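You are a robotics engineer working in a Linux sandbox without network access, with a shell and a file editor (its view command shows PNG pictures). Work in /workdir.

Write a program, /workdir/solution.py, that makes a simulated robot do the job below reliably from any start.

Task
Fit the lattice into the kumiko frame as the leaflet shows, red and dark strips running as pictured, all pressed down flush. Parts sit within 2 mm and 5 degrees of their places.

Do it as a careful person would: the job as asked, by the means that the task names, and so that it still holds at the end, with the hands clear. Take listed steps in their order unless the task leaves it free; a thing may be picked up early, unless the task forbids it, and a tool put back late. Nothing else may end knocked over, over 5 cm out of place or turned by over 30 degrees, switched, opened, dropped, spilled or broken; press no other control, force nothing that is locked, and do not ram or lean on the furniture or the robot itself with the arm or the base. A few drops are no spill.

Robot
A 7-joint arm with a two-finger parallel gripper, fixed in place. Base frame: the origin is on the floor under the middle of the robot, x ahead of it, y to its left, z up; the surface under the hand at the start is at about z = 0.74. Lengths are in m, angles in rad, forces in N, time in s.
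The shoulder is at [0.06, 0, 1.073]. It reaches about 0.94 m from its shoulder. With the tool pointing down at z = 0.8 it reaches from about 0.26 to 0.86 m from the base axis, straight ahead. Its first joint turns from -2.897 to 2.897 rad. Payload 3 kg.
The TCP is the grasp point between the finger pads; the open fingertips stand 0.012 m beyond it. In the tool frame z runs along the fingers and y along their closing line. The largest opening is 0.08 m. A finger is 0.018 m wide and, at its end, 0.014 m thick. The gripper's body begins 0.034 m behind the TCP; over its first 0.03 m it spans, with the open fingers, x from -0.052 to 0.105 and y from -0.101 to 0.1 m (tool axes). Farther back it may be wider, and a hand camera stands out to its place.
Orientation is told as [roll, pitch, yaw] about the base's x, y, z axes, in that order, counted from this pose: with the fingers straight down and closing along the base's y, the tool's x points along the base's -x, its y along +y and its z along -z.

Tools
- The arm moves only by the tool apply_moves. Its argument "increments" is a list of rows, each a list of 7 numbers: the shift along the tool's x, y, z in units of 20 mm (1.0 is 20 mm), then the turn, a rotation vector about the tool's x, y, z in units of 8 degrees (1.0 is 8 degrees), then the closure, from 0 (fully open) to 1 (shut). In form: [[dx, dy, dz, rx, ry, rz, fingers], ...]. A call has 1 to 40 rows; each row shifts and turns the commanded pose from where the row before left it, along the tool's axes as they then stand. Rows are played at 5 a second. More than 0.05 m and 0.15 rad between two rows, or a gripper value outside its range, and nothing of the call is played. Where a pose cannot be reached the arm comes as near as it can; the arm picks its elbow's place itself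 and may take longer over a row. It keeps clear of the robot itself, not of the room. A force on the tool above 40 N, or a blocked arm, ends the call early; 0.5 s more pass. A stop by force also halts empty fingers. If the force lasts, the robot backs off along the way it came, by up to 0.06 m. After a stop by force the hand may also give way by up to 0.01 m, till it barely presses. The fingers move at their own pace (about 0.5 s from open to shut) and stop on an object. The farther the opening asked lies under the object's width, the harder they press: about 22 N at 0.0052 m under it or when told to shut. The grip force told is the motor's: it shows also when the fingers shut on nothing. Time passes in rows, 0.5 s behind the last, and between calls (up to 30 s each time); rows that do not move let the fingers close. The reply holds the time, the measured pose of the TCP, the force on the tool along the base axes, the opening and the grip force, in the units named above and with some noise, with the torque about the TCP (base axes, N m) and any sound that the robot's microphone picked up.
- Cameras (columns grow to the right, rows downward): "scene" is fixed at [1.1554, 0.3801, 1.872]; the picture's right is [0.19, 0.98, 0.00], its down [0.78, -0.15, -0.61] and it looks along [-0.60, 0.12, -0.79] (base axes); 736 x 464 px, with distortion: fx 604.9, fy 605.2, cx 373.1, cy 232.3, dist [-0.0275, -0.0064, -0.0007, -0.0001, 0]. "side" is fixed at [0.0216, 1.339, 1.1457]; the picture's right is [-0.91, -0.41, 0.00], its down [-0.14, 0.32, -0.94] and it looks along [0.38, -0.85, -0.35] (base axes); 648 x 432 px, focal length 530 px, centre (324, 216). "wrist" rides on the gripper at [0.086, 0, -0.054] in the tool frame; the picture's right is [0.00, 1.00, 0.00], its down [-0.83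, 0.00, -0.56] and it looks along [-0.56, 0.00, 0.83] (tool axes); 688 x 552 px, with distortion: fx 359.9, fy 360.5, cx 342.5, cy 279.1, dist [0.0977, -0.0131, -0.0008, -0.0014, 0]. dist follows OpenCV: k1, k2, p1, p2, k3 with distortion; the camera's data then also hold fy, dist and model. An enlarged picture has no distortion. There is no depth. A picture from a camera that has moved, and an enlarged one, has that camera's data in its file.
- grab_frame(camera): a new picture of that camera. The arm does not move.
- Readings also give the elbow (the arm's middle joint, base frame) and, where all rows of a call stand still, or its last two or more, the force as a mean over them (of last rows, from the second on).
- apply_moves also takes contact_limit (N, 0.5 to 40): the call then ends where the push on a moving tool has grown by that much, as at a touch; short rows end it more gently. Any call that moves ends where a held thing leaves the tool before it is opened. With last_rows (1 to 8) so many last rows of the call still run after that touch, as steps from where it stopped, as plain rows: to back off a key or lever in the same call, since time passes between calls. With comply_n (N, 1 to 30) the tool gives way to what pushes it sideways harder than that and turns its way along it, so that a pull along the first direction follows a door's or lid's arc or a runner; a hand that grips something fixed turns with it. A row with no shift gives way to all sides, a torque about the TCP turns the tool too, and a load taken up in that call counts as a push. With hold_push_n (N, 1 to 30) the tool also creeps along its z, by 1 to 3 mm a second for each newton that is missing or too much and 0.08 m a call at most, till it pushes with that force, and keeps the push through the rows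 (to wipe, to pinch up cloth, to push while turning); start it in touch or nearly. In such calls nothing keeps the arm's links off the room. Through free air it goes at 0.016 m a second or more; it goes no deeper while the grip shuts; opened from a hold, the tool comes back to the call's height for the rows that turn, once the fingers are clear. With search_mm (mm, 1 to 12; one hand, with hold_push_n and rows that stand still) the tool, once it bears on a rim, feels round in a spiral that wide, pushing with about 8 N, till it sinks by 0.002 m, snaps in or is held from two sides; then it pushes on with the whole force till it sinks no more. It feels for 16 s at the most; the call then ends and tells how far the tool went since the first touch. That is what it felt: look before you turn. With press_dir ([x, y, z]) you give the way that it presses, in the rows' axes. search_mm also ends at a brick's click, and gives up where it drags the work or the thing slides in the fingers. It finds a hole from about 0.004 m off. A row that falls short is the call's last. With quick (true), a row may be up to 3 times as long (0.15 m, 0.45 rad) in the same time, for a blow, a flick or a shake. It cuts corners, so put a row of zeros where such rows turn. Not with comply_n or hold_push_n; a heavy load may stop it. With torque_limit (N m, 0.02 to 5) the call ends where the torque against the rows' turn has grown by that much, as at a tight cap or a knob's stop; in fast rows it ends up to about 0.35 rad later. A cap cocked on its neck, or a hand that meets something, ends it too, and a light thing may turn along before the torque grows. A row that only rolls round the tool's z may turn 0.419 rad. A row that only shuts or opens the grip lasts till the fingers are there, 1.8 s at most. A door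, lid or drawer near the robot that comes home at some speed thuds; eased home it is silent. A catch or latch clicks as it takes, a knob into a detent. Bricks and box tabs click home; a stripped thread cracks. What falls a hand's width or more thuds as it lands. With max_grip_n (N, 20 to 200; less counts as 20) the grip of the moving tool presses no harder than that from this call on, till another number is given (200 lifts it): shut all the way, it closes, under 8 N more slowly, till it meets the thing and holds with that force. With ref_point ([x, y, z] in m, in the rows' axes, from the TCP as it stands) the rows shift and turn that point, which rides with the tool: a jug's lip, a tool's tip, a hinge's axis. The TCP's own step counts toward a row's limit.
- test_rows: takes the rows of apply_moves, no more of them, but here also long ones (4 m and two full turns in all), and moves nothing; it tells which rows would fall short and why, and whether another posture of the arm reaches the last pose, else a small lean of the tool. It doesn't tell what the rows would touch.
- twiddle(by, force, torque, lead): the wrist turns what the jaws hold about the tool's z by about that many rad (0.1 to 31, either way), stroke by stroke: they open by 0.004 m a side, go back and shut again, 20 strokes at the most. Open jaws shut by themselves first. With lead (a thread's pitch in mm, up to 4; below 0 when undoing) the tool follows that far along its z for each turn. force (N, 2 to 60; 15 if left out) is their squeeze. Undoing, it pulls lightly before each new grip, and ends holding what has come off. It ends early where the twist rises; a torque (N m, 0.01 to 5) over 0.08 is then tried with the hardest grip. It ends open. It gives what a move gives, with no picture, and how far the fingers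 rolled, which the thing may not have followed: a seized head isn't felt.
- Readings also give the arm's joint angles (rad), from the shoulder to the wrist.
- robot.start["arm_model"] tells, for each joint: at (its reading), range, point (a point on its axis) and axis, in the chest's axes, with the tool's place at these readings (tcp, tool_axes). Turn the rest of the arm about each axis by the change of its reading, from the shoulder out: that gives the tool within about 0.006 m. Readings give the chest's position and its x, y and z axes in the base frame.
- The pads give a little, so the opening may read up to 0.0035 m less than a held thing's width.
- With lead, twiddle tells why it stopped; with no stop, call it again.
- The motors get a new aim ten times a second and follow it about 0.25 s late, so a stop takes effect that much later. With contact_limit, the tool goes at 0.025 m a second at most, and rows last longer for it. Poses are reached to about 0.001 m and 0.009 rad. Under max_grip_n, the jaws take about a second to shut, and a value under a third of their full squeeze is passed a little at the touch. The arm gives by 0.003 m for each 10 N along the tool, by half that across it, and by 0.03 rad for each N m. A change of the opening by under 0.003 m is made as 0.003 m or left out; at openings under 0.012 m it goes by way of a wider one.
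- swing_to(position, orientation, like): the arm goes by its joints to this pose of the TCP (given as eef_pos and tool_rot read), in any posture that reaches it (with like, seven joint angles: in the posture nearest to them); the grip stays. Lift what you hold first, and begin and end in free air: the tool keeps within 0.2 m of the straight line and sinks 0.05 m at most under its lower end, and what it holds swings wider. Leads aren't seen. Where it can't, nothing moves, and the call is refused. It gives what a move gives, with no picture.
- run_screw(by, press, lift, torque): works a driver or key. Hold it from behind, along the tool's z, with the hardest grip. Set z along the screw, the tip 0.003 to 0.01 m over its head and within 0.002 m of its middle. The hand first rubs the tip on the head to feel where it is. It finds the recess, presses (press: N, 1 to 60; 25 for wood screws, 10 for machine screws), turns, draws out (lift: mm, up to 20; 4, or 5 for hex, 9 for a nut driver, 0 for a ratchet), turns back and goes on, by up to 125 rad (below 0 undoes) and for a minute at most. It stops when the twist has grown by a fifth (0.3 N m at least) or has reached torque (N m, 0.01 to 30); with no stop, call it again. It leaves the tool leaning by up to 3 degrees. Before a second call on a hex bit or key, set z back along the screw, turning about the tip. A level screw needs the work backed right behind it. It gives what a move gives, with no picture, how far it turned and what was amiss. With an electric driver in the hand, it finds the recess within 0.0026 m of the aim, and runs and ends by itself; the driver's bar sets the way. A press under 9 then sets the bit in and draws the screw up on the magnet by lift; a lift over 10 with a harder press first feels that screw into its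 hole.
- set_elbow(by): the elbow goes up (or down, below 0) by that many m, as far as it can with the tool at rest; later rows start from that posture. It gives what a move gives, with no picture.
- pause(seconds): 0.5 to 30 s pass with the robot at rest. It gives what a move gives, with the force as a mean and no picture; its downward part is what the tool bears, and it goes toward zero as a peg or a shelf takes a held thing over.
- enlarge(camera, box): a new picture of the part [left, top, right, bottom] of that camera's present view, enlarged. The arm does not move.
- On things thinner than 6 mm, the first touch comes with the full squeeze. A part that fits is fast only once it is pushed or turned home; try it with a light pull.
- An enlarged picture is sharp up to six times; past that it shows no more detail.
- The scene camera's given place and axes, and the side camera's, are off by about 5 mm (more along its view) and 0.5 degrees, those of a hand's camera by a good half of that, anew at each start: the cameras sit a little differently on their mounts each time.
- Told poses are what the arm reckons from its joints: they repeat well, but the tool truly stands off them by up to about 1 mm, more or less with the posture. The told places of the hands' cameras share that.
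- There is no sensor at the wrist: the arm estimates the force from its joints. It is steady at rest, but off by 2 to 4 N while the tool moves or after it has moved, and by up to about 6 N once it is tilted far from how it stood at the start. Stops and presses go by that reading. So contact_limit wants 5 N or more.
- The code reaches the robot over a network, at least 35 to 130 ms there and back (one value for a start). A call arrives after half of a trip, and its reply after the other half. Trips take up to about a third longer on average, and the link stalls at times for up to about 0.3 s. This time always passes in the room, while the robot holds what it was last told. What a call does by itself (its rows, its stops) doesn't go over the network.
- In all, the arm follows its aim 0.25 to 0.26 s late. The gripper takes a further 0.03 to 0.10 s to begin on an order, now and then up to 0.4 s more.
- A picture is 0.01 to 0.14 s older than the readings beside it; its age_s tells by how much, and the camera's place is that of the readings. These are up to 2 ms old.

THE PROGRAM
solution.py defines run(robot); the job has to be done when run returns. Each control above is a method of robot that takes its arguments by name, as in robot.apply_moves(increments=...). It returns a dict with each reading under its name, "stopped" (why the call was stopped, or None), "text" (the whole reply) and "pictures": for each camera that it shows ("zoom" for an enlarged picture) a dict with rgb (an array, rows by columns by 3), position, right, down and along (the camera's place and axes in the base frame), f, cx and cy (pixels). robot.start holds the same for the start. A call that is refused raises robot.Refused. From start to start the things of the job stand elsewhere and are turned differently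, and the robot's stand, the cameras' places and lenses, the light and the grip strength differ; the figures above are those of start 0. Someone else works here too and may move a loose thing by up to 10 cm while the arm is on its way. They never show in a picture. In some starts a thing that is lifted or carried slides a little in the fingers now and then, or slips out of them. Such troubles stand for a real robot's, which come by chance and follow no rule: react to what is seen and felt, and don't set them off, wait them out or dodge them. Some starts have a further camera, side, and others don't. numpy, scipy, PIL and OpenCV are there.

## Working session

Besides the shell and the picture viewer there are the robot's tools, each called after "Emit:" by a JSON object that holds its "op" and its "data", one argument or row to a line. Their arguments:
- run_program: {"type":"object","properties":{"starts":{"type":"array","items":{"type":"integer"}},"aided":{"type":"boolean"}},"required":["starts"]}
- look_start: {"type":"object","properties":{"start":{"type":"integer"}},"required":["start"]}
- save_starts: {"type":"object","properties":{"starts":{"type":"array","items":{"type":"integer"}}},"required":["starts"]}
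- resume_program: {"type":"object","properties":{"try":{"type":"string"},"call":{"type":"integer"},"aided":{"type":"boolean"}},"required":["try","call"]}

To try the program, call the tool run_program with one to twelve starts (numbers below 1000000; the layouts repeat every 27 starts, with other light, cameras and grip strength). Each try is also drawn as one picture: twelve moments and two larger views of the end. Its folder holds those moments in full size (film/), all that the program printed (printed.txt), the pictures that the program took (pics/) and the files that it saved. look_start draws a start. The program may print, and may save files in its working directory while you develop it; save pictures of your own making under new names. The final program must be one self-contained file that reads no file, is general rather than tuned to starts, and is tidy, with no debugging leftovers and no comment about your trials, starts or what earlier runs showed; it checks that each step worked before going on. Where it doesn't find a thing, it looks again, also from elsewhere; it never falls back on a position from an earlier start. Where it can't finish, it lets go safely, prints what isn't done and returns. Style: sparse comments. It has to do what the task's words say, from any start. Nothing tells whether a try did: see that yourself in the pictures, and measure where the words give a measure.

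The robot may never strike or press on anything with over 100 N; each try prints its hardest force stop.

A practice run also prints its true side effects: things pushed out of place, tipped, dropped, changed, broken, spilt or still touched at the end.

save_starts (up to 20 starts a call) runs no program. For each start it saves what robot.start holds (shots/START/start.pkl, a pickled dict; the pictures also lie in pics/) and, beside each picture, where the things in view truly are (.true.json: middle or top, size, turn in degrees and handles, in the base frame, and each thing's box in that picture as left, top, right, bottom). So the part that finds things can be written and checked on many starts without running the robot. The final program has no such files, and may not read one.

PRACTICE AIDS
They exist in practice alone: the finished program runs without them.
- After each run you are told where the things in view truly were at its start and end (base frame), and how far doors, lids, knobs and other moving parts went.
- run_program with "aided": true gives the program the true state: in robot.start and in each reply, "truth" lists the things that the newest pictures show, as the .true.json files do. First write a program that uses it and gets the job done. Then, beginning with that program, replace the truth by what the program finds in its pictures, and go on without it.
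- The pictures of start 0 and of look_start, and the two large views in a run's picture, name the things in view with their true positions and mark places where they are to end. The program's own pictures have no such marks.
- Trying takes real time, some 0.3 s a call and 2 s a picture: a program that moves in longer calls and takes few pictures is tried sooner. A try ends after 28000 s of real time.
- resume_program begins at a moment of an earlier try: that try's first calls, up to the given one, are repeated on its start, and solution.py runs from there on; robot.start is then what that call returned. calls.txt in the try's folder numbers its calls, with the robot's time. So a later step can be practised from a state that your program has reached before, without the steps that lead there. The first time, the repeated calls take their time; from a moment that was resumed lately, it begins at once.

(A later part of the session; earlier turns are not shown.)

```bash
cd /workdir/dev; cat m1_base.py m2_view.py m3_arm.py
```

```text
"""Fits the kumiko lattice into its frame.

Kit axes: origin in the middle of the frame's top, u along the long bars, v toward the leaflet.
Part axes: x along the part, y through its thickness, z up as it sits in the finished panel.
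"""
import copy
import itertools
from collections import namedtuple

import cv2
import numpy as np
from scipy.spatial.transform import Rotation

MM = 1e-3
DEG = np.pi / 180
X, Y, Z = np.eye(3)

Kind = namedtuple("Kind", "name colour length thick point notches notch_side count")
LONG = Kind("long bar", "pale", 186 * MM, 6 * MM, 0, (-28 * MM, 28 * MM), 1, 2)
SHORT = Kind("short bar", "pale", 172 * MM, 6 * MM, 0, (-28 * MM, 28 * MM), -1, 2)
RED = Kind("red strip", "red", 70 * MM, 5 * MM, 2.5 * MM, (0,), 1, 5)
DARK = Kind("dark strip", "dark", 70 * MM, 5 * MM, 2.5 * MM, (0,), -1, 5)
KINDS = (LONG, SHORT, RED, DARK)
HEIGHT = 15 * MM
PLAY = 0.15 * MM
ROUNDING = 0.12 * MM

FRAME_HALF = np.array([105, 97]) * MM
OPENING_HALF = 81 * MM
BAR_AT = 28 * MM
MAT_HALF = np.array([400, 160]) * MM
MAT_SHIFT = 10 * MM
MAT_Z = -18 * MM
TABLE_Z = -27 * MM
MAT_HUE = np.array([-0.22, 0.18])
LABEL = np.array([[-397, -146], [-285, -116]]) * MM
ROUGH_TOP = 0.74 - TABLE_Z
LEAFLET_HALF = 210 * MM
LEAFLET_SLOPE = 306 * MM
LEAFLET_LEAN = 30 * DEG


class Trouble(Exception):
    """A step did not work out."""


def turn(vector):
    return Rotation.from_rotvec(vector).as_matrix()


def turn_of(matrix):
    return Rotation.from_matrix(matrix).as_rotvec()


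def unit(v):
    return v / np.linalg.norm(v, axis=-1, keepdims=True)


def wrap(angle):
    return (angle + np.pi) % (2 * np.pi) - np.pi


class Pose:
    def __init__(self, p=(0, 0, 0), R=None):
        self.p = np.array(p, float)
        self.R = np.eye(3) if R is None else R

    def __matmul__(self, other):
        return Pose(self.p + self.R @ other.p, self.R @ other.R)

    def inverse(self):
        return Pose(-self.R.T @ self.p, self.R.T)

    def out(self, points):
        return np.asarray(points) @ self.R.T + self.p

    def into(self, points):
        return (np.asarray(points) - self.p) @ self.R

    def shifted(self, by):
        return Pose(self.p + by, self.R)

    def nudged(self, step):
        """Shifted by step[:3] and turned by step[3:], both in its own axes."""
        return self @ Pose(step[:3], turn(step[3:6]))

    @property
    def yaw(self):
        return np.arctan2(self.R[1, 0], self.R[0, 0])


def level(p, yaw):
    return Pose(p, turn(Z * yaw))


def distance(a, b):
    """A shift and a turn in one number, with a radian as 0.1 m."""
    return np.linalg.norm(a.p - b.p) + 0.1 * np.linalg.norm(turn_of(a.R.T @ b.R))
BOX_GRID = np.array(list(itertools.product(np.linspace(-1, 1, 7), repeat=3)))


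class View:
    """A picture with its camera; mount corrects the camera's told place, gains its colour cast."""

    def __init__(self, picture, mount=None, gains=1):
        self.rgb = np.ascontiguousarray(picture["rgb"])
        self.size = np.array(self.rgb.shape[1::-1])
        axes = np.stack([picture["right"], picture["down"], picture["along"]], 1)
        self.told = Pose(picture["position"], Rotation.from_matrix(axes).as_matrix())
        self.pose = self.told if mount is None else self.told.nudged(mount)
        self.f = np.array([picture["f"], picture.get("fy", picture["f"])])
        self.centre = np.array([picture["cx"], picture["cy"]])
        self.dist = picture.get("dist")
        self.smooth = cv2.GaussianBlur((self.rgb * gains).astype(np.float32), (0, 0), 0.7)
        self.hidden = np.zeros(self.rgb.shape[:2], np.uint8)
        self.white = np.percentile(hues(self.smooth[::4, ::4])[..., 2], 90)

    def project(self, points, pose=None):
        local = (pose or self.pose).into(points)
        xy = local[..., :2] / np.maximum(local[..., 2:], 1e-3)
        xy = np.clip(xy, -2, 2)
        if self.dist is not None:
            k1, k2, p1, p2, k3 = self.dist
            x, y = xy[..., 0], xy[..., 1]
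            r = np.minimum(x * x + y * y, 2.5)
            gain = 1 + r * (k1 + r * (k2 + r * k3))
            xy = np.stack([x * gain + 2 * p1 * x * y + p2 * (r + 2 * x * x),
                           y * gain + p1 * (r + 2 * y * y) + 2 * p2 * x * y], -1)
        return xy * self.f + self.centre

    def covered(self, boxes, margin=0.0):
        """The pixels that the boxes cover."""
        mask = np.zeros(self.rgb.shape[:2], np.uint8)
        for pose, half in boxes:
            points = pose.out(BOX_GRID * (half + margin))
            local = self.pose.into(points)
            ahead = local[:, 2] > 0.01
            if ahead.any():
                flat = (local[ahead, :2] / local[ahead, 2:]).astype(np.float32)
                ring = points[ahead][cv2.convexHull(flat, returnPoints=False)[:, 0]]
                ring = np.linspace(ring, np.roll(ring, -1, 0), 16, axis=1).reshape(-1, 3)
                cv2.fillPoly(mask, [np.round(self.project(ring) * 8).astype(np.int32)], 255, shift=3)
        return mask > 0

    def hide(self, boxes, margin=0.0):
        self.hidden[self.covered(boxes, margin)] = 255

    def shows(self, pixels):
        inside = np.all((pixels >= 2) & (pixels <= self.size - 3), -1)
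        return inside & (sample(self.hidden, pixels) == 0)

    def pixel_size(self, points):
        return self.pose.into(points)[..., 2] / self.f[0]


def sample(image, pixels):
    shape = pixels.shape[:-1]
    count = int(np.prod(shape))
    grid = np.zeros((count // 256 + 1, 256, 2), np.float32)
    grid.reshape(-1, 2)[:count] = pixels.reshape(-1, 2)
    values = cv2.remap(image, grid, None, cv2.INTER_LINEAR, borderMode=cv2.BORDER_REPLICATE)
    return values.reshape((-1,) + image.shape[2:])[:count].reshape(shape + image.shape[2:])


def plane_grid(pose, us, vs):
    u, v = np.meshgrid(us, vs)
    return pose.out(np.stack([u, v, 0 * u], -1))


def hues(rgb):
    """Log ratios red/green and green/blue, and log brightness."""
    r, g, b = np.moveaxis(np.log(rgb + 4.0), -1, 0)
    return np.stack([r - g, g - b, g], -1)


def balancing_gains(view, around, half):
    """Colour gains that give the mat, the greenest thing on the table, its usual hue."""
    steps = np.linspace(-half, half, 150)
    pixels = view.project(plane_grid(Pose([around[0], around[1], ROUGH_TOP + MAT_Z]), steps, steps))
    own = hues(sample(view.smooth, pixels))[view.shows(pixels)]
    own = own[own[:, 2] > np.log(45)]
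    if len(own) < 100:
        return np.ones(3)
    mat = own[own[:, 0] < np.percentile(own[:, 0], 4) + 0.07]
    rg, gb = np.clip(np.median(mat[:, :2], 0) - MAT_HUE, -0.13, 0.13)
    return np.exp([-rg, 0, gb])


def find_kit(view, around, half):
    """Rough pose of the frame, known by white paper in oak on the green mat; None if not in view."""
    cell = 3 * MM
    steps = np.arange(-half, half, cell)
    grid = plane_grid(Pose([around[0], around[1], ROUGH_TOP - 8 * MM]), steps, steps)
    pixels = view.project(grid)
    seen = view.shows(pixels)
    rg, gb, light = np.moveaxis(hues(sample(view.smooth, pixels)), -1, 0)
    green = seen & (rg < -0.12) & (gb > 0)
    white = seen & (light > np.log(130)) & (rg > -0.15) & (rg + gb < 0.3)
    oak = seen & (rg > 0.02) & (rg + gb > 0.33)
    reach = np.arange(-0.41, 0.411, cell)
    x, y = np.meshgrid(reach, reach)
    best, found = 0, None
    for yaw in np.arange(0, 180, 3) * DEG:
        u = x * np.cos(yaw) + y * np.sin(yaw)
        v = y * np.cos(yaw) - x * np.sin(yaw)
        box = lambda a, b: (abs(u) < a) & (abs(v) < b)
        zones = ((white, box(0.072, 0.072)), (oak, box(*FRAME_HALF) & ~box(0.083, 0.083)),
                 (green, box(0.15, 0.14) & ~box(0.118, 0.11)), (green, box(*MAT_HALF) & ~box(0.15, 1)))
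        shares = [cv2.filter2D(mask.astype(np.float32), -1, zone.astype(np.float32) / zone.sum(),
                               borderType=cv2.BORDER_CONSTANT) for mask, zone in zones]
        score = np.prod(shares[:3], 0) * (0.3 + shares[3])
        at = np.unravel_index(score.argmax(), score.shape)
        if score[at] > best:
            best, found = score[at], level([*grid[at][:2], ROUGH_TOP], yaw)
    return found if best > 0.4 else None


DOWN = np.diag([-1.0, 1.0, -1.0])
SHOULDER = np.array([0.06, 0, 1.073])
UPPER_ARM, FOREARM, WRIST_BACK, WRIST_ASIDE = 0.3266, 0.3928, 0.207, 0.088
FOREARM_BEND = 12.1 * DEG
WIND_MIDDLE, WIND_EASY, WIND_RANGE = 0.785, 2.6, 2.74
STEP = np.array([MM] * 3 + [0.5 * DEG] * 3)
TIGHT = STEP * (0.15, 0.15, 0.6, 0.45, 0.45, 0.17)
LOOSE = STEP * 0.7
FULL_GAP = 80 * MM
TIP = 12 * MM
FINGER_HALF = 9 * MM
CAMERA = Pose([0.086, 0, -0.054], turn(Y * -34 * DEG) @ turn(Z * 90 * DEG))


def hand(p, yaw, pitch=0.0, roll=0.0):
    """Hand pose; the camera looks toward yaw, and straight down at a pitch of 34 degrees."""
    return Pose(p, turn(Z * yaw) @ turn(Y * pitch) @ turn(X * roll) @ DOWN)


def swung(pose, step):
    """Shifted by step[:3] and turned by step[3:], both in the base's axes."""
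    return Pose(pose.p + step[:3], turn(step[3:]) @ pose.R)


def backed(pose, by):
    return pose @ Pose(-by * Z)


def bearing(p):
    return np.arctan2(p[1] - SHOULDER[1], p[0] - SHOULDER[0])


def lean_and_heading(pose):
    """Splits a hand pose; the heading is unwrapped the way the last joint has to go."""
    axis = np.cross(-Z, pose.R[:, 2])
    size = np.linalg.norm(axis)
    lean = axis * np.arctan2(size, -pose.R[2, 2]) / max(size, 1e-12)
    middle = bearing(pose.p) + WIND_MIDDLE
    return lean, middle + wrap(Pose(R=turn(-lean) @ pose.R @ DOWN).yaw - middle)


def heading(pose):
    return lean_and_heading(pose)[1]


def glide(a, b, stride=0.04):
    """Evenly spaced hand poses after a, up to b."""
    (lean_a, yaw_a), (lean_b, yaw_b) = lean_and_heading(a), lean_and_heading(b)
    swing = abs(yaw_b - yaw_a) + np.linalg.norm(lean_b - lean_a)
    count = int(max(np.linalg.norm(b.p - a.p) / stride, swing / min(0.14, 8 * stride))) + 1
    return [Pose(a.p + t * (b.p - a.p), turn(lean_a + t * (lean_b - lean_a))
                 @ turn(Z * (yaw_a + t * (yaw_b - yaw_a))) @ DOWN)
            for t in np.arange(1, count + 1) / count]


def posture(pose):
    """Elbow, wrist, the reach to spare and whether the wrist is clear of its dead point, with the elbow up."""
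    axis = pose.R[:, 2]
    flange = pose.p - WRIST_BACK * axis
    forward = unit((flange - SHOULDER) * (1, 1, 0))
    for _ in range(4):
        wrist = flange - WRIST_ASIDE * unit(forward - (forward @ axis) * axis)
        span = np.linalg.norm(wrist - SHOULDER)
        out = (wrist - SHOULDER) / span
        up = unit(Z - out[2] * out)
        left = np.cross(up, out)
        ahead = min((span ** 2 + UPPER_ARM ** 2 - FOREARM ** 2) / (2 * span), UPPER_ARM)
        elbow = SHOULDER + ahead * out + np.sqrt(max(UPPER_ARM ** 2 - ahead ** 2, 0)) * up
        forward = turn(left * FOREARM_BEND) @ unit(wrist - elbow)
        bend = np.cross(forward, axis) @ left
        if bend < 0.1:
            break
    return elbow, wrist, UPPER_ARM + FOREARM - span, bend > 0.12 or (bend > -0.2 and abs(axis @ left) < 0.1)


def overwound(pose, wrist):
    """By how much the last joint would pass its limit with the elbow up; the arm then drops its elbow."""
    axis, ahead = pose.R[:, 2], -pose.R[:, 0]
    link = pose.p - WRIST_BACK * axis - wrist
    rough = heading(pose) - bearing(pose.p)
    wind = rough + wrap(np.arctan2(np.cross(ahead, link) @ axis, ahead @ link) - rough)
    return max(abs(wind - WIND_MIDDLE) - WIND_EASY, 0)


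def spare_reach(pose):
    """Below zero where the arm is too short, too folded, wound too far or too straight in the wrist."""
    if abs(heading(pose) - bearing(pose.p) - WIND_MIDDLE) > WIND_RANGE:
        return -1.0
    _, wrist, spare, supple = posture(pose)
    return spare if spare < 0.46 and supple and overwound(pose, wrist) < 0.65 else -1.0


class Boxes:
    def __init__(self, boxes):
        self.p = np.array([pose.p for pose, _ in boxes])
        self.R = np.array([pose.R for pose, _ in boxes])
        self.half = np.array([half for _, half in boxes])

    def gaps(self, pose, others):
        """Separation, below zero for an overlap, of each box (carried by pose) from each of the others."""
        n, m = len(self.p), len(others.p)
        mine, theirs = pose.R @ self.R, others.R
        a, b = mine.transpose(0, 2, 1)[:, None], theirs.transpose(0, 2, 1)[None]
        crossed = np.cross(a[:, :, :, None], b[:, :, None] + 1e-7 * np.array([1, 2, 3])).reshape(n, m, 9, 3)
        axes = np.concatenate([np.broadcast_to(a, (n, m, 3, 3)), np.broadcast_to(b, (n, m, 3, 3)), unit(crossed)], 2)
        apart = abs(axes @ (others.p - pose.out(self.p)[:, None])[..., None])
        apart -= abs(axes @ mine[:, None]) @ self.half[:, None, :, None]
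        apart -= abs(axes @ theirs[None]) @ others.half[None, :, :, None]
        return apart.max((2, 3))

    def distances(self, points):
        local = np.einsum("nmi,mij->nmj", points[:, None] - self.p, self.R)
        return np.linalg.norm(np.maximum(abs(local) - self.half, 0), axis=-1)


def block(low, high, pose=Pose()):
    low, high = np.array(low, float), np.array(high, float)
    return pose @ Pose((low + high) / 2), abs(high - low) / 2


def finger_blocks(gap, girth=0.0):
    """Boxes around the fingers; girth widens them above their very tips."""
    sizes = [(FINGER_HALF, 0.014, -0.008, TIP), (0.0105, 0.027, -0.036, -0.008)]
    if girth:
        sizes.append((FINGER_HALF + girth, 0.014 + girth, -0.008, TIP - girth))
    return [block((-wide, side * gap / 2, low), (wide, side * (gap / 2 + thick), high))
            for wide, thick, low, high in sizes for side in (-1, 1)]


HAND_BLOCKS = [block((-0.034, -0.102, -0.11), (0.034, 0.102, -0.034)),
               block((-0.035, -0.105, -0.16), (0.035, 0, -0.11)),
               block((-0.053, -0.045, -0.14), (0, 0.045, -0.034)),
               block((0, -0.03, -0.1), (0.113, 0.03, -0.042))]


def arm_balls(pose):
    """Centres and radii of balls around the wrist, the forearm, which bulges to the left, and the elbow."""
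    elbow, wrist, *_ = posture(pose)
    axis = pose.R[:, 2]
    left = unit(np.cross(Z, wrist - SHOULDER))
    back = turn(left * FOREARM_BEND) @ (elbow - wrist)
    bulge = unit(np.cross(-back, axis) + 0.1 * left)
    centres = [pose.p - length * axis for length in (0.13, 0.19, 0.24)]
    centres += [wrist + t * back + s * bulge for t in (0, 0.17, 0.35) for s in (0, 0.04, 0.08)]
    centres += [wrist + t * back for t in (0.55, 0.7, 0.85)]
    centres += [elbow + t * (wrist + 0.7 * back - elbow) + s * left for t in (0.4, 0) for s in (-0.06, 0, 0.06)]
    return np.array(centres), np.r_[[0.052] * 3, [0.058] * 15, [0.064 + 0.13 * overwound(pose, wrist)] * 3]


class Arm:
    """Keeps the commanded pose, from which the rows count, and the latest readings."""

    def __init__(self, robot):
        self.robot = robot
        self.mount, self.gains = np.zeros(6), np.ones(3)
        self.read(robot.start)
        self.aim = self.tcp
        self.opening = min(self.gap, FULL_GAP)

    def read(self, reply):
        self.tcp = Pose(reply["eef_pos"], Rotation.from_euler("xyz", reply["tool_rot"]).as_matrix() @ DOWN)
        self.elbow = np.array(reply["elbow"])
        self.gap = reply["finger_gap"]
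        self.stopped = reply.get("stopped")

    def rows(self, poses):
        rows, last = [], self.aim
        for pose in poses:
            step = last.inverse() @ pose
            rows.append([float(x) for x in (*step.p / 0.02, *turn_of(step.R) / (8 * DEG), 1 - self.opening / FULL_GAP)])
            last = pose
        return rows

    def play(self, poses, **options):
        """Runs through the poses; False if the robot stopped on the way."""
        for first in range(0, len(poses), 40):
            chunk = poses[first:first + 40]
            self.read(self.robot.apply_moves(increments=self.rows(chunk), **options))
            self.aim = self.tcp if self.stopped else chunk[-1]
            if self.stopped:
                return False
        return True

    def go(self, *goals, stride=0.04, rest=0, **options):
        poses = [self.aim]
        for goal in goals:
            poses += glide(poses[-1], goal, stride)
        return self.play(poses[1:] + poses[-1:] * rest, **options)

    def settle(self, goal, tolerance=TIGHT, tries=25):
        """Comes closer to goal than the arm's smallest step: each axis that is off goes out and back."""
        self.go(goal, stride=0.01, rest=1)
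        for count in range(tries):
            miss = np.r_[self.tcp.p - goal.p, turn_of(self.tcp.R @ goal.R.T)]
            off = abs(miss) > tolerance * (1 + count / tries)
            if not off.any():
                break
            known = np.clip(miss, -STEP / 2, STEP / 2)
            self.aim = swung(self.aim, (miss - 0.75 * known) * off)
            away = off * STEP * (2.2 + count * 0.618 % 1) * np.r_[-np.sign(miss[:2]), 1, 0.7, 0.7, 1]
            self.play([swung(goal, away), goal, goal])

    def raise_elbow(self):
        """The elbow drifts aside as the hand turns; this brings it back over the arm."""
        elbow, wrist, *_ = posture(self.tcp)
        out = unit(wrist - SHOULDER)
        aside = (self.elbow - SHOULDER) @ unit(np.cross(Z, out))
        if abs(aside) > 0.006 + 0.13 * np.linalg.norm(np.cross(elbow - SHOULDER, out)):
            self.read(self.robot.set_elbow(by=0.3))

    def grip(self, opening):
        self.opening = float(np.clip(opening, 0, FULL_GAP))
        self.play([self.aim] * 2)

    def picture(self, around=None, margin=0.0):
        """A wrist picture, enlarged to the given points if there are any."""
        if around is None:
            picture = self.robot.grab_frame(camera="wrist")["pictures"]["wrist"]
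        else:
            lens = View(self.robot.start["pictures"]["wrist"])
            camera = (self.tcp @ CAMERA).nudged(self.mount)
            pixels = lens.project(around, camera)
            pad = margin / camera.into(around)[:, 2].min() * lens.f[0]
            low, high = np.maximum(pixels.min(0) - pad, 0), np.minimum(pixels.max(0) + pad, lens.size)
            half = lens.size / 2 * np.clip(((high - low) / lens.size).max(), 1 / 6, 1)
            middle = np.clip((low + high) / 2, half, lens.size - half)
            box = [int(x) for x in (*middle - half, *middle + half)]
            picture = self.robot.enlarge(camera="wrist", box=box)["pictures"]["zoom"]
        return self.framed(picture)

    def framed(self, picture):
        view = View(picture, self.mount, self.gains)
        view.tcp = self.tcp
        view.hide([(self.tcp @ pose, half) for pose, half in finger_blocks(self.gap)], 1.5 * MM)
        return view
```

```bash
cd /workdir/dev; cat m4_fit.py m5_parts.py
```

```text
class Edges:
    """Points along straight edges, given as (start, end, normal of one face, normal of the other)."""

    def __init__(self, segments, spacing, fewest=1):
        rows = []
        for start, end, first, second in segments:
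            start, end = np.array(start, float), np.array(end, float)
            count = max(int(np.ceil(np.linalg.norm(end - start) / spacing)), fewest)
            step = (end - start) / count
            rows += [(start + (i + 0.5) * step, step, first, second) for i in range(count)]
        table = np.array(rows, float)
        self.step, self.faces = table[:, 1], table[:, 2:]
        self.at = table[:, 0] - ROUNDING * self.faces.sum(1) * (1 - self.faces.prod(1).sum(1, keepdims=True))


def picked(edges, keep):
    edges = copy.copy(edges)
    edges.at, edges.step, edges.faces = edges.at[keep], edges.step[keep], edges.faces[keep]
    return edges


Sight = namedtuple("Sight", "view edges image")
Trace = namedtuple("Trace", "at normal found noise scale tried")


def trace(sight, camera, reach):
    """Searches across the edges: in a colour image for any step, in a grey one for a fall at the outline."""
    view, edges, image = sight
    facing = np.einsum("nkj,nj->nk", edges.faces, unit(camera.p - edges.at)) > 0
    pixels = view.project(edges.at, camera)
    keep = (facing.any(1) if image.ndim == 3 else facing.sum(1) == 1) & view.shows(pixels)
    keep &= camera.into(edges.at)[:, 2] > 0.02
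    at, pixels = edges.at[keep], pixels[keep]
    along = view.project(at + edges.step[keep], camera) - pixels
    normal = unit(along[:, ::-1] * (1, -1) + 1e-9)
    outward = view.project(at + edges.faces[keep].sum(1) * MM, camera) - pixels
    normal *= np.where((normal * outward).sum(1) < 0, -1, 1)[:, None]
    scale = camera.into(at)[:, 2] / view.f[0]
    span = np.maximum(reach / scale, 2)
    count = int(2 * span.max(initial=2)) + 3
    offsets = np.arange(-count, count + 1) / 2
    line = pixels[:, None] + offsets[:, None] * normal[:, None]
    profile = np.mean([sample(image, line + t * along[:, None]) for t in (-0.4, -0.2, 0, 0.2, 0.4)], 0)
    fall = profile[:, :-4] - profile[:, 4:]
    strength = fall
    if image.ndim == 3:
        strength = np.linalg.norm(fall, axis=-1) / np.sqrt(100 * profile.mean((1, 2))[:, None] + 500)
    offsets = offsets[2:-2]
    middle = strength[:, 1:-1]
    peaks = (middle >= strength[:, :-2]) & (middle > strength[:, 2:]) & view.shows(line[:, 3:-3])
    near = np.maximum(1 - 0.5 * (offsets[1:-1] / span[:, None]) ** 2, 0) * (abs(offsets[1:-1]) <= span[:, None])
    merit = np.where(peaks, middle * near, 0)
    row, best = np.arange(len(at)), merit.argmax(1) + 1
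    before, top, after = (strength[row, best + k] for k in (-1, 0, 1))
    offset = offsets[best] + 0.25 * (before - after) / np.minimum(before - 2 * top + after, -1e-9)
    good = merit.max(1, initial=0) > 0.05
    noise = np.hypot(0.25 + 0.05 / np.maximum(top, 0.05), 0.04 * MM / scale)
    found = pixels + offset[:, None] * normal
    tried = good | np.isfinite(strength[:, len(offsets) // 2])
    return Trace(at[good], normal[good], found[good], noise[good], scale[good], tried.sum())


def fit(sights, cameras, spread, reaches, start=None):
    """Least squares on traced edges.

    cameras(x) gives each sight's camera in the axes of its edges, spread the expected size of each x.
    Returns x and, for each sight, the number of edge points that agree and that were looked for.
    """
    spread = np.array(spread, float)
    x = np.zeros(len(spread)) if start is None else np.array(start, float)
    for reach in reaches:
        traces = [trace(sight, camera, reach) for sight, camera in zip(sights, cameras(x))]
        noise = np.concatenate([t.noise for t in traces])
        tolerance = np.maximum(1.5 * noise, reach / 4 / np.concatenate([t.scale for t in traces]))

        def misses(x):
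            return np.concatenate([((sight.view.project(t.at, camera) - t.found) * t.normal).sum(1)
                                   for sight, camera, t in zip(sights, cameras(x), traces)])

        miss = misses(x)
        slopes = np.stack([misses(x + step) - miss for step in np.eye(len(x)) * 1e-5], 1) / 1e-5
        change = np.zeros(len(x))
        for _ in range(6):
            weight = 1 / (1 + ((miss + slopes @ change) / tolerance) ** 2) ** 2 / np.hypot(noise, tolerance) ** 2
            normal = slopes.T @ (weight[:, None] * slopes) + np.diag(spread ** -2)
            change = -np.linalg.solve(normal, slopes.T @ (weight * miss) + x / spread ** 2)
        x = x + change
    agree = abs(miss + slopes @ change) < 2 * tolerance
    ends = np.cumsum([len(t.at) for t in traces])[:-1]
    return x, np.array([(a.sum(), t.tried) for a, t in zip(np.split(agree, ends), traces)])


def share(counts):
    agreeing, tried = np.reshape(counts, (-1, 2)).sum(0)
    return agreeing / max(tried, 8)


def fit_body(sights, pose, spread, reaches):
    """Refines the pose of the body whose edges the sights hold."""
    x, counts = fit(sights, lambda x: [pose.nudged(x).inverse() @ s.view.pose for s in sights], spread, reaches)
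    return pose.nudged(x), counts


def frame_sides():
    """For each side of the frame: outward and along directions, outer half size, and the slots' far end."""
    for sign in (-1, 1):
        yield sign * X, Y, FRAME_HALF[0], LONG.length / 2 + PLAY
        yield sign * Y, X, FRAME_HALF[1], SHORT.length / 2 + PLAY


def frame_outline():
    """Where the oak meets the mat or the paper."""
    segments = []
    for out, along, outer, _ in frame_sides():
        for at, face, foot in ((outer, out, MAT_Z), (OPENING_HALF, -out, -HEIGHT)):
            for z, cap in ((0, Z), (foot, -Z)):
                segments.append((at * out - 0.065 * along + z * Z, at * out + 0.065 * along + z * Z, face, cap))
    return Edges(segments, 6 * MM)


def frame_rim(bars=()):
    """The edges of the frame's top, with those of the bars whose middles are given."""
    segments = []
    slot = LONG.thick / 2 + PLAY
    for middle in bars:
        aside = unit(middle * (1, 1, 0))
        along = np.cross(aside, Z)
        for side, (low, high) in itertools.product((-1, 1), ((-0.078, -0.034), (-0.022, 0.022), (0.034, 0.078))):
            edge = (BAR_AT + side * LONG.thick / 2) * aside
            segments.append((edge + low * along, edge + high * along, side * aside, Z))
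    for out, along, outer, end in frame_sides():
        segments.append((outer * out - 0.07 * along, outer * out + 0.07 * along, out, Z))
        for low, high in ((-0.08, -0.032), (-0.024, 0.024), (0.032, 0.08)):
            segments.append((OPENING_HALF * out + low * along, OPENING_HALF * out + high * along, -out, Z))
        for at in (-BAR_AT, BAR_AT):
            if any(at * along @ middle > 1e-4 for middle in bars):
                continue
            segments.append((end * out + (at - 2.5 * MM) * along, end * out + (at + 2.5 * MM) * along, -out, Z))
            for side in (-1, 1):
                wall = (at + side * slot) * along
                segments.append(((OPENING_HALF + 0.7 * MM) * out + wall, (end - 0.7 * MM) * out + wall, -side * along, Z))
    return Edges(segments, 6 * MM, 5)


FRAME_OUTLINE, FRAME_RIM = frame_outline(), frame_rim()


def warmth(view):
    rg, gb, _ = np.moveaxis(hues(view.smooth), -1, 0)
    return (rg + gb).astype(np.float32)


def calibrate(views, kit):
    """Finds the frame and the camera's true mount together, from views around the frame."""
    def cameras(x):
        back = kit.nudged(x[:6]).inverse()
        return [back @ view.told.nudged(x[6:]) for view in views]

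    spread = [0.02, 0.02, 0.01, 0.002, 0.002, 0.05] + [0.004] * 3 + [0.006] * 3
    rough = [Sight(view, FRAME_OUTLINE, warmth(view)) for view in views]
    x, _ = fit(rough, cameras, spread, np.array([20, 14, 8, 4, 2]) * MM)
    fine = [Sight(view, FRAME_RIM, view.smooth) for view in views]
    x, counts = fit(fine, cameras, spread, np.array([1.5, 1.2, 1, 0.8]) * MM, x)
    return kit.nudged(x[:6]), x[6:], share(counts)
def part_edges(kind, spacing, notches):
    """The edges of a part; without notches, their places are left out at the top and the bottom."""
    a, b, c, p = kind.length / 2, kind.thick / 2, HEIGHT / 2, kind.point
    half = [(a - p, -b), (a, 0), (a - p, b)] if p else [(a, -b), (a, b)]
    ring = np.array([(sign * x, sign * y, 0) for sign in (1, -1) for x, y in half])
    normals = unit(np.cross(np.roll(ring, -1, 0) - ring, Z))
    cuts = [n + s * (b + PLAY) for n in kind.notches for s in (-1, 1)]
    segments = []
    for start, end, normal, before in zip(ring, np.roll(ring, -1, 0), normals, np.roll(normals, 1, 0)):
        segments.append((start - 0.85 * c * Z, start + 0.85 * c * Z, normal, before))
        for side in (-1, 1):
            stops = [start, end]
            if abs(normal[1]) > 0.9 and (side == kind.notch_side or not notches):
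                stops = [np.array([x, start[1], 0]) for x in (p - a, *cuts, a - p)]
            segments += [(s + side * c * Z, e + side * c * Z, normal, side * Z) for s, e in zip(stops[::2], stops[1::2])]
    if notches:
        top = kind.notch_side * Z
        for x, wall in zip(cuts, itertools.cycle((X, -X))):
            segments.append((x * X - 0.8 * b * Y + c * top, x * X + 0.8 * b * Y + c * top, top, wall))
            segments += [(x * X + s * b * Y + 0.1 * c * top, x * X + s * b * Y + 0.9 * c * top, s * Y, s * Y) for s in (-1, 1)]
    return Edges(segments, spacing)


OUTLINES = {kind: part_edges(kind, 3.5 * MM, False) for kind in KINDS}
DETAILS = {kind: part_edges(kind, 2 * MM, True) for kind in KINDS}
TIPS = {kind: picked(edges, abs(edges.at[:, 0]) > kind.length / 2 - kind.point - 0.3 * MM)
        for kind in KINDS for edges in [part_edges(kind, 1.5 * MM, False)]}


class Part:
    def __init__(self, kind, pose, quality=1.0):
        self.kind, self.pose, self.quality = kind, pose, quality

    @property
    def half(self):
        return np.array([self.kind.length, self.kind.thick, HEIGHT]) / 2

    @property
    def box(self):
        return self.pose, self.half

    @property
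    def tilt(self):
        return np.arccos(np.clip(self.pose.R[2, 2], -1, 1))

    def spine(self, count=9):
        return self.pose.out(np.linspace(-1, 1, count)[:, None] * self.half[0] * X)

    def overlaps(self, other):
        return any(np.mean(Boxes([a.box]).distances(b.spine()) < 9 * MM) > 0.5 for a, b in ((self, other), (other, self)))


def stands(part):
    """True where the part's thickness lies about level, so that it can be taken by its faces."""
    return abs(part.pose.R[2, 1]) < 0.55


def half_rise(part):
    return HEIGHT / 2 if stands(part) else part.half[1]


def lying(pose):
    """The roll, in quarter turns, with which a part would come to rest."""
    return Pose(R=turn(X * round(np.arctan2(pose.R[2, 1], pose.R[2, 2]) / (90 * DEG)) * 90 * DEG))


def levelled(part, kit):
    """The part's pose if it lay level on the highest surface under it."""
    floor = kit.p[2] + floor_level(kit.into(part.spine()[1:-1])).max()
    return level((*part.pose.p[:2], floor + half_rise(part)), part.pose.yaw) @ lying(part.pose)


def floor_level(points):
    """Height of the bare furniture under points, both in kit axes."""
    u, v = abs(points[..., 0]), points[..., 1]
    on_mat = (u < MAT_HALF[0]) & (abs(v - MAT_SHIFT) < MAT_HALF[1])
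    on_frame = (u < FRAME_HALF[0]) & (abs(v) < FRAME_HALF[1])
    inside = np.maximum(u, abs(v)) < OPENING_HALF
    return np.select([inside, on_frame, on_mat], [-HEIGHT, 0, MAT_Z], TABLE_Z)


def ramp(values, low, high):
    return np.clip((values - low) / (high - low), 0, 1)


def against_ground(view, own, region):
    """Hues less those of the bare surface that fills the region."""
    small, inside = own[::4, ::4], region[::4, ::4]
    if inside.sum() < 20:
        return np.zeros_like(own)
    ground = typical = np.median(small[inside], 0)
    width = 0.003 * view.f[0] / (view.pose.p[2] - ROUGH_TOP - MAT_Z)
    for tolerance in (2, 1.3, 1):
        bare = inside & (np.linalg.norm((small - ground) / (0.07, 0.1, 0.3), axis=-1) < tolerance)
        sums = cv2.GaussianBlur(np.dstack([small, 1 + 0 * bare]).astype(np.float32) * bare[..., None], (0, 0), width)
        ground = (sums[..., :3] + 0.002 * typical) / (sums[..., 3:] + 0.002)
    return own - cv2.resize(ground, tuple(view.size))


def mark_foreground(view, mat, table, paper, wood):
    """Stores how much each pixel looks like a bar and like a strip; on wood a bar can't be told."""
    own = hues(view.smooth).astype(np.float32)
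    clear = (view.hidden == 0) & ~wood
    rg, gb, light = np.moveaxis(against_ground(view, own, mat & clear & ~paper), -1, 0)
    on_mat = ramp(rg + 0.15 * np.maximum(light, 0), 0.08, 0.26)
    rg, gb, light = np.moveaxis(against_ground(view, own, table & clear), -1, 0)
    on_table = ramp(np.hypot(rg + 0.2 * light, gb + 0.25 * light) + 0.3 * np.maximum(light, 0), 0.07, 0.15)
    rg, gb, light = np.moveaxis(against_ground(view, own, paper & clear), -1, 0)
    on_paper = ramp(rg + gb + 0.15 * np.minimum(light, 0), 0.06, 0.22)
    either = np.minimum(on_mat, on_table).astype(np.float32)
    width = int(2.2 * MM * view.f[0] / (view.pose.p[2] - ROUGH_TOP - MAT_Z)) * 2 + 1
    either = cv2.morphologyEx(either, cv2.MORPH_OPEN, cv2.getStructuringElement(cv2.MORPH_ELLIPSE, (width, width)))
    standing_out = np.select([paper, mat, table], [on_paper, on_mat, on_table], either)
    stained = ramp(own[..., 0] - 0.6 * own[..., 1], 0.04, 0.16)
    view.bars = np.where(wood, np.nan, standing_out).astype(np.float32)
    view.strips = np.where(wood, stained, standing_out).astype(np.float32)
    view.telling = (~wood | (stained > 0.5)).astype(np.float32)


def solid_spots(views, kit, centre, half):
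    """Places, in kit axes, that stand out in every view that shows them."""
    cell = 2 * MM
    flat = plane_grid(Pose(centre * (1, 1, 0)), *(np.arange(-h, h, cell) for h in half))
    floor = floor_level(flat)
    best = np.zeros(floor.shape)
    for rise in (3 * MM, 7 * MM, 12 * MM, 18 * MM):
        points = kit.out(flat + (floor + rise)[..., None] * Z)
        total, seen = 0, 0
        for view in views:
            pixels = view.project(points)
            weight = view.shows(pixels) * sample(view.telling, pixels) * (view.pixel_size(points) < 1.6 * MM)
            total, seen = total + weight * sample(view.strips, pixels), seen + weight
        best = np.maximum(best, (seen > 1.5) * total / np.maximum(seen, 1))
    return flat[best > 0.72][:, :2]


def straight_runs(spots):
    """Splits a cloud of spots into straight stretches: (middle, yaw, length)."""
    while len(spots) > 30:
        best = []
        for yaw in np.arange(0, 180, 2) * DEG:
            along, across = (spots @ turn(Z * yaw)[:2, :2]).T
            lanes = np.round(across / (4 * MM)).astype(int)
            counts = np.bincount(lanes - lanes.min())
            for lane in np.argsort(counts)[-3:] + lanes.min():
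                members = np.flatnonzero(lanes == lane)
                members = members[np.argsort(along[members])]
                run = max(np.split(members, np.flatnonzero(np.diff(along[members]) > 0.012) + 1), key=len)
                if len(run) > len(best):
                    best = run
        if len(best) < 25:
            return
        for _ in range(3):
            middle = spots[best].mean(0)
            way = np.linalg.svd(spots[best] - middle, full_matrices=False)[2][0]
            along, across = (spots - middle) @ way, (spots - middle) @ (-way[1], way[0])
            low, high = along[best].min(), along[best].max()
            best = np.flatnonzero((abs(across) < 9 * MM) & (along > low - 3 * MM) & (along < high + 3 * MM))
        yield middle + way * (low + high) / 2, np.arctan2(way[1], way[0]), high - low
        spots = np.delete(spots, best, 0)


def fit_part(views, kind, pose, reaches):
    near = [view for view in views if view.pixel_size(pose.p) < 1.6 * MM
            and view.shows(view.project(Part(kind, pose).spine())).any()]
    if len(near) < 2:
        return Part(kind, pose, 0.0)
    sights = [Sight(view, edges[kind], view.strips if kind.point else view.bars) for edges in (OUTLINES, TIPS) for view in near]
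    pose, counts = fit_body(sights, pose, [0.008, 0.005, 0.005, 0.3, 0.1, 0.1], np.array(reaches) * MM)
    outline, tips = np.split(counts, 2)
    return Part(kind, pose, 0.7 * share(outline) + 0.3 * share(tips))


def sharpen(part, views):
    """Refines a part's pose by all its edges."""
    sights = [Sight(view, DETAILS[part.kind], view.smooth) for view in views if view.pixel_size(part.pose.p) < 1.3 * MM]
    if len(sights) < 2:
        return part
    pose, counts = fit_body(sights, part.pose, [0.002, 0.002, 0.002, 0.15, 0.03, 0.03], np.array([2, 1.5, 1, 0.7]) * MM)
    return Part(part.kind, pose, (part.quality + share(counts)) / 2)


def face_colours(part, views, along, height):
    """Colours on the side of the part that each view faces, with how squarely it is seen."""
    for view in views:
        eye = unit(part.pose.into(view.pose.p))
        points = part.pose.out([(x, np.sign(eye[1]) * part.half[1], height) for x in along])
        pixels = view.project(points)
        if view.shows(pixels).all():
            yield sample(view.smooth, pixels), abs(eye[1]) / view.pixel_size(points[0]) * MM


def colour_of(part, views):
    """Red, dark or pale, by the part's uppermost face."""
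    up = part.pose.R[2] * (0, 1, 1)
    face = np.sign(up) * part.half * (abs(up) == abs(up).max())
    points = part.pose.out(np.array([-0.7, -0.55, 0.55, 0.7])[:, None] * part.half * X + face)
    seen = np.concatenate([(hues(sample(view.smooth, pixels)) - (0, 0, view.white))[view.shows(pixels)]
                           for view in views for pixels in [view.project(points)]])
    rg, gb, light = np.median(seen, 0) if len(seen) else (0, 0, 0)
    return "red" if rg > 0.46 else "dark" if 2 * (rg - 0.6 * gb) - light > 0.45 else "pale"


def notch_side(part, views):
    """Above zero where the notches show at the part's +z, below zero where at its -z."""
    evidence = 0
    for side, notch in itertools.product((-1, 1), part.kind.notches):
        for colours, weight in face_colours(part, views, notch + np.array([-7, 0, 7]) * MM, side * 4.5 * MM):
            evidence += side * weight * np.linalg.norm(np.log(colours + 8).T @ (0.5, -1, 0.5))
    return evidence


def guesses(kit, kind, middle, yaw, length):
    """Poses in which a part of this kind could make a stretch."""
    spare = abs(kind.length - length) / 2
    for shift in (0,) if spare < 6 * MM else (-spare, spare):
        line = level((*middle, 0), yaw) @ Pose(X * shift)
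        floor = floor_level(Part(kind, line).spine(7)[1:-1])
        for roll, rise in ((0, HEIGHT / 2), (90 * DEG, kind.thick / 2)):
            for base in {floor.max(), floor.mean()}:
                yield kit @ line @ Pose(Z * (base + rise), turn(X * roll))


def plausibility(part, length):
    """A part is likely to lie on a face rather than between two, and to be as long as its stretch."""
    propped = abs(part.pose.R[2, 1] * part.pose.R[2, 2])
    return part.quality - 0.3 * propped - 10 * min(abs(part.kind.length + 4 * MM - length), 0.014)


def right_way_up(part, views):
    """Turns the part over if its notches say so; a standing part needs clear evidence to be upside down."""
    lean = 0.6 * part.pose.R[2, 2]
    if notch_side(part, views) * part.kind.notch_side + lean < 0:
        part.pose = part.pose @ Pose(R=turn(X * np.pi))
    return part


def settled(part, kit):
    """A part that seems all but level is level."""
    flat = levelled(part, kit)
    sag = flat.p[2] - part.spine(2)[:, 2]
    if abs(sag.mean()) < 3.5 * MM and np.ptp(sag) < 4.5 * MM and np.linalg.norm(turn_of(flat.R.T @ part.pose.R)) < 12 * DEG:
        part.pose = flat.shifted(-Z * sag.mean() / 2)
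    return part


def find_parts(views, kit, centre, half):
    """The parts that lie within half of centre (kit axes), from views with their foreground marked."""
    found = []
    for stretch in straight_runs(solid_spots(views, kit, centre, half)):
        length = stretch[2]
        if length < 0.035:
            continue
        for kinds in ((RED,),) * int(length < 0.12) + ((LONG, SHORT),):
            part = max((fit_part(views, kind, pose, (7, 5, 3.5, 2.5, 1.5, 1.2))
                        for kind in kinds for pose in guesses(kit, kind, *stretch)), key=lambda p: plausibility(p, length))
            colour = colour_of(part, views)
            if part.quality > 0.35 and (colour == "pale") == (part.kind.colour == "pale"):
                part.kind = DARK if colour == "dark" else part.kind
                found.append(settled(sharpen(right_way_up(part, views), views), kit))
                break
    parts = []
    for part in sorted(found, key=lambda p: -p.quality):
        if not any(part.overlaps(other) for other in parts):
            parts.append(part)
    return parts
```

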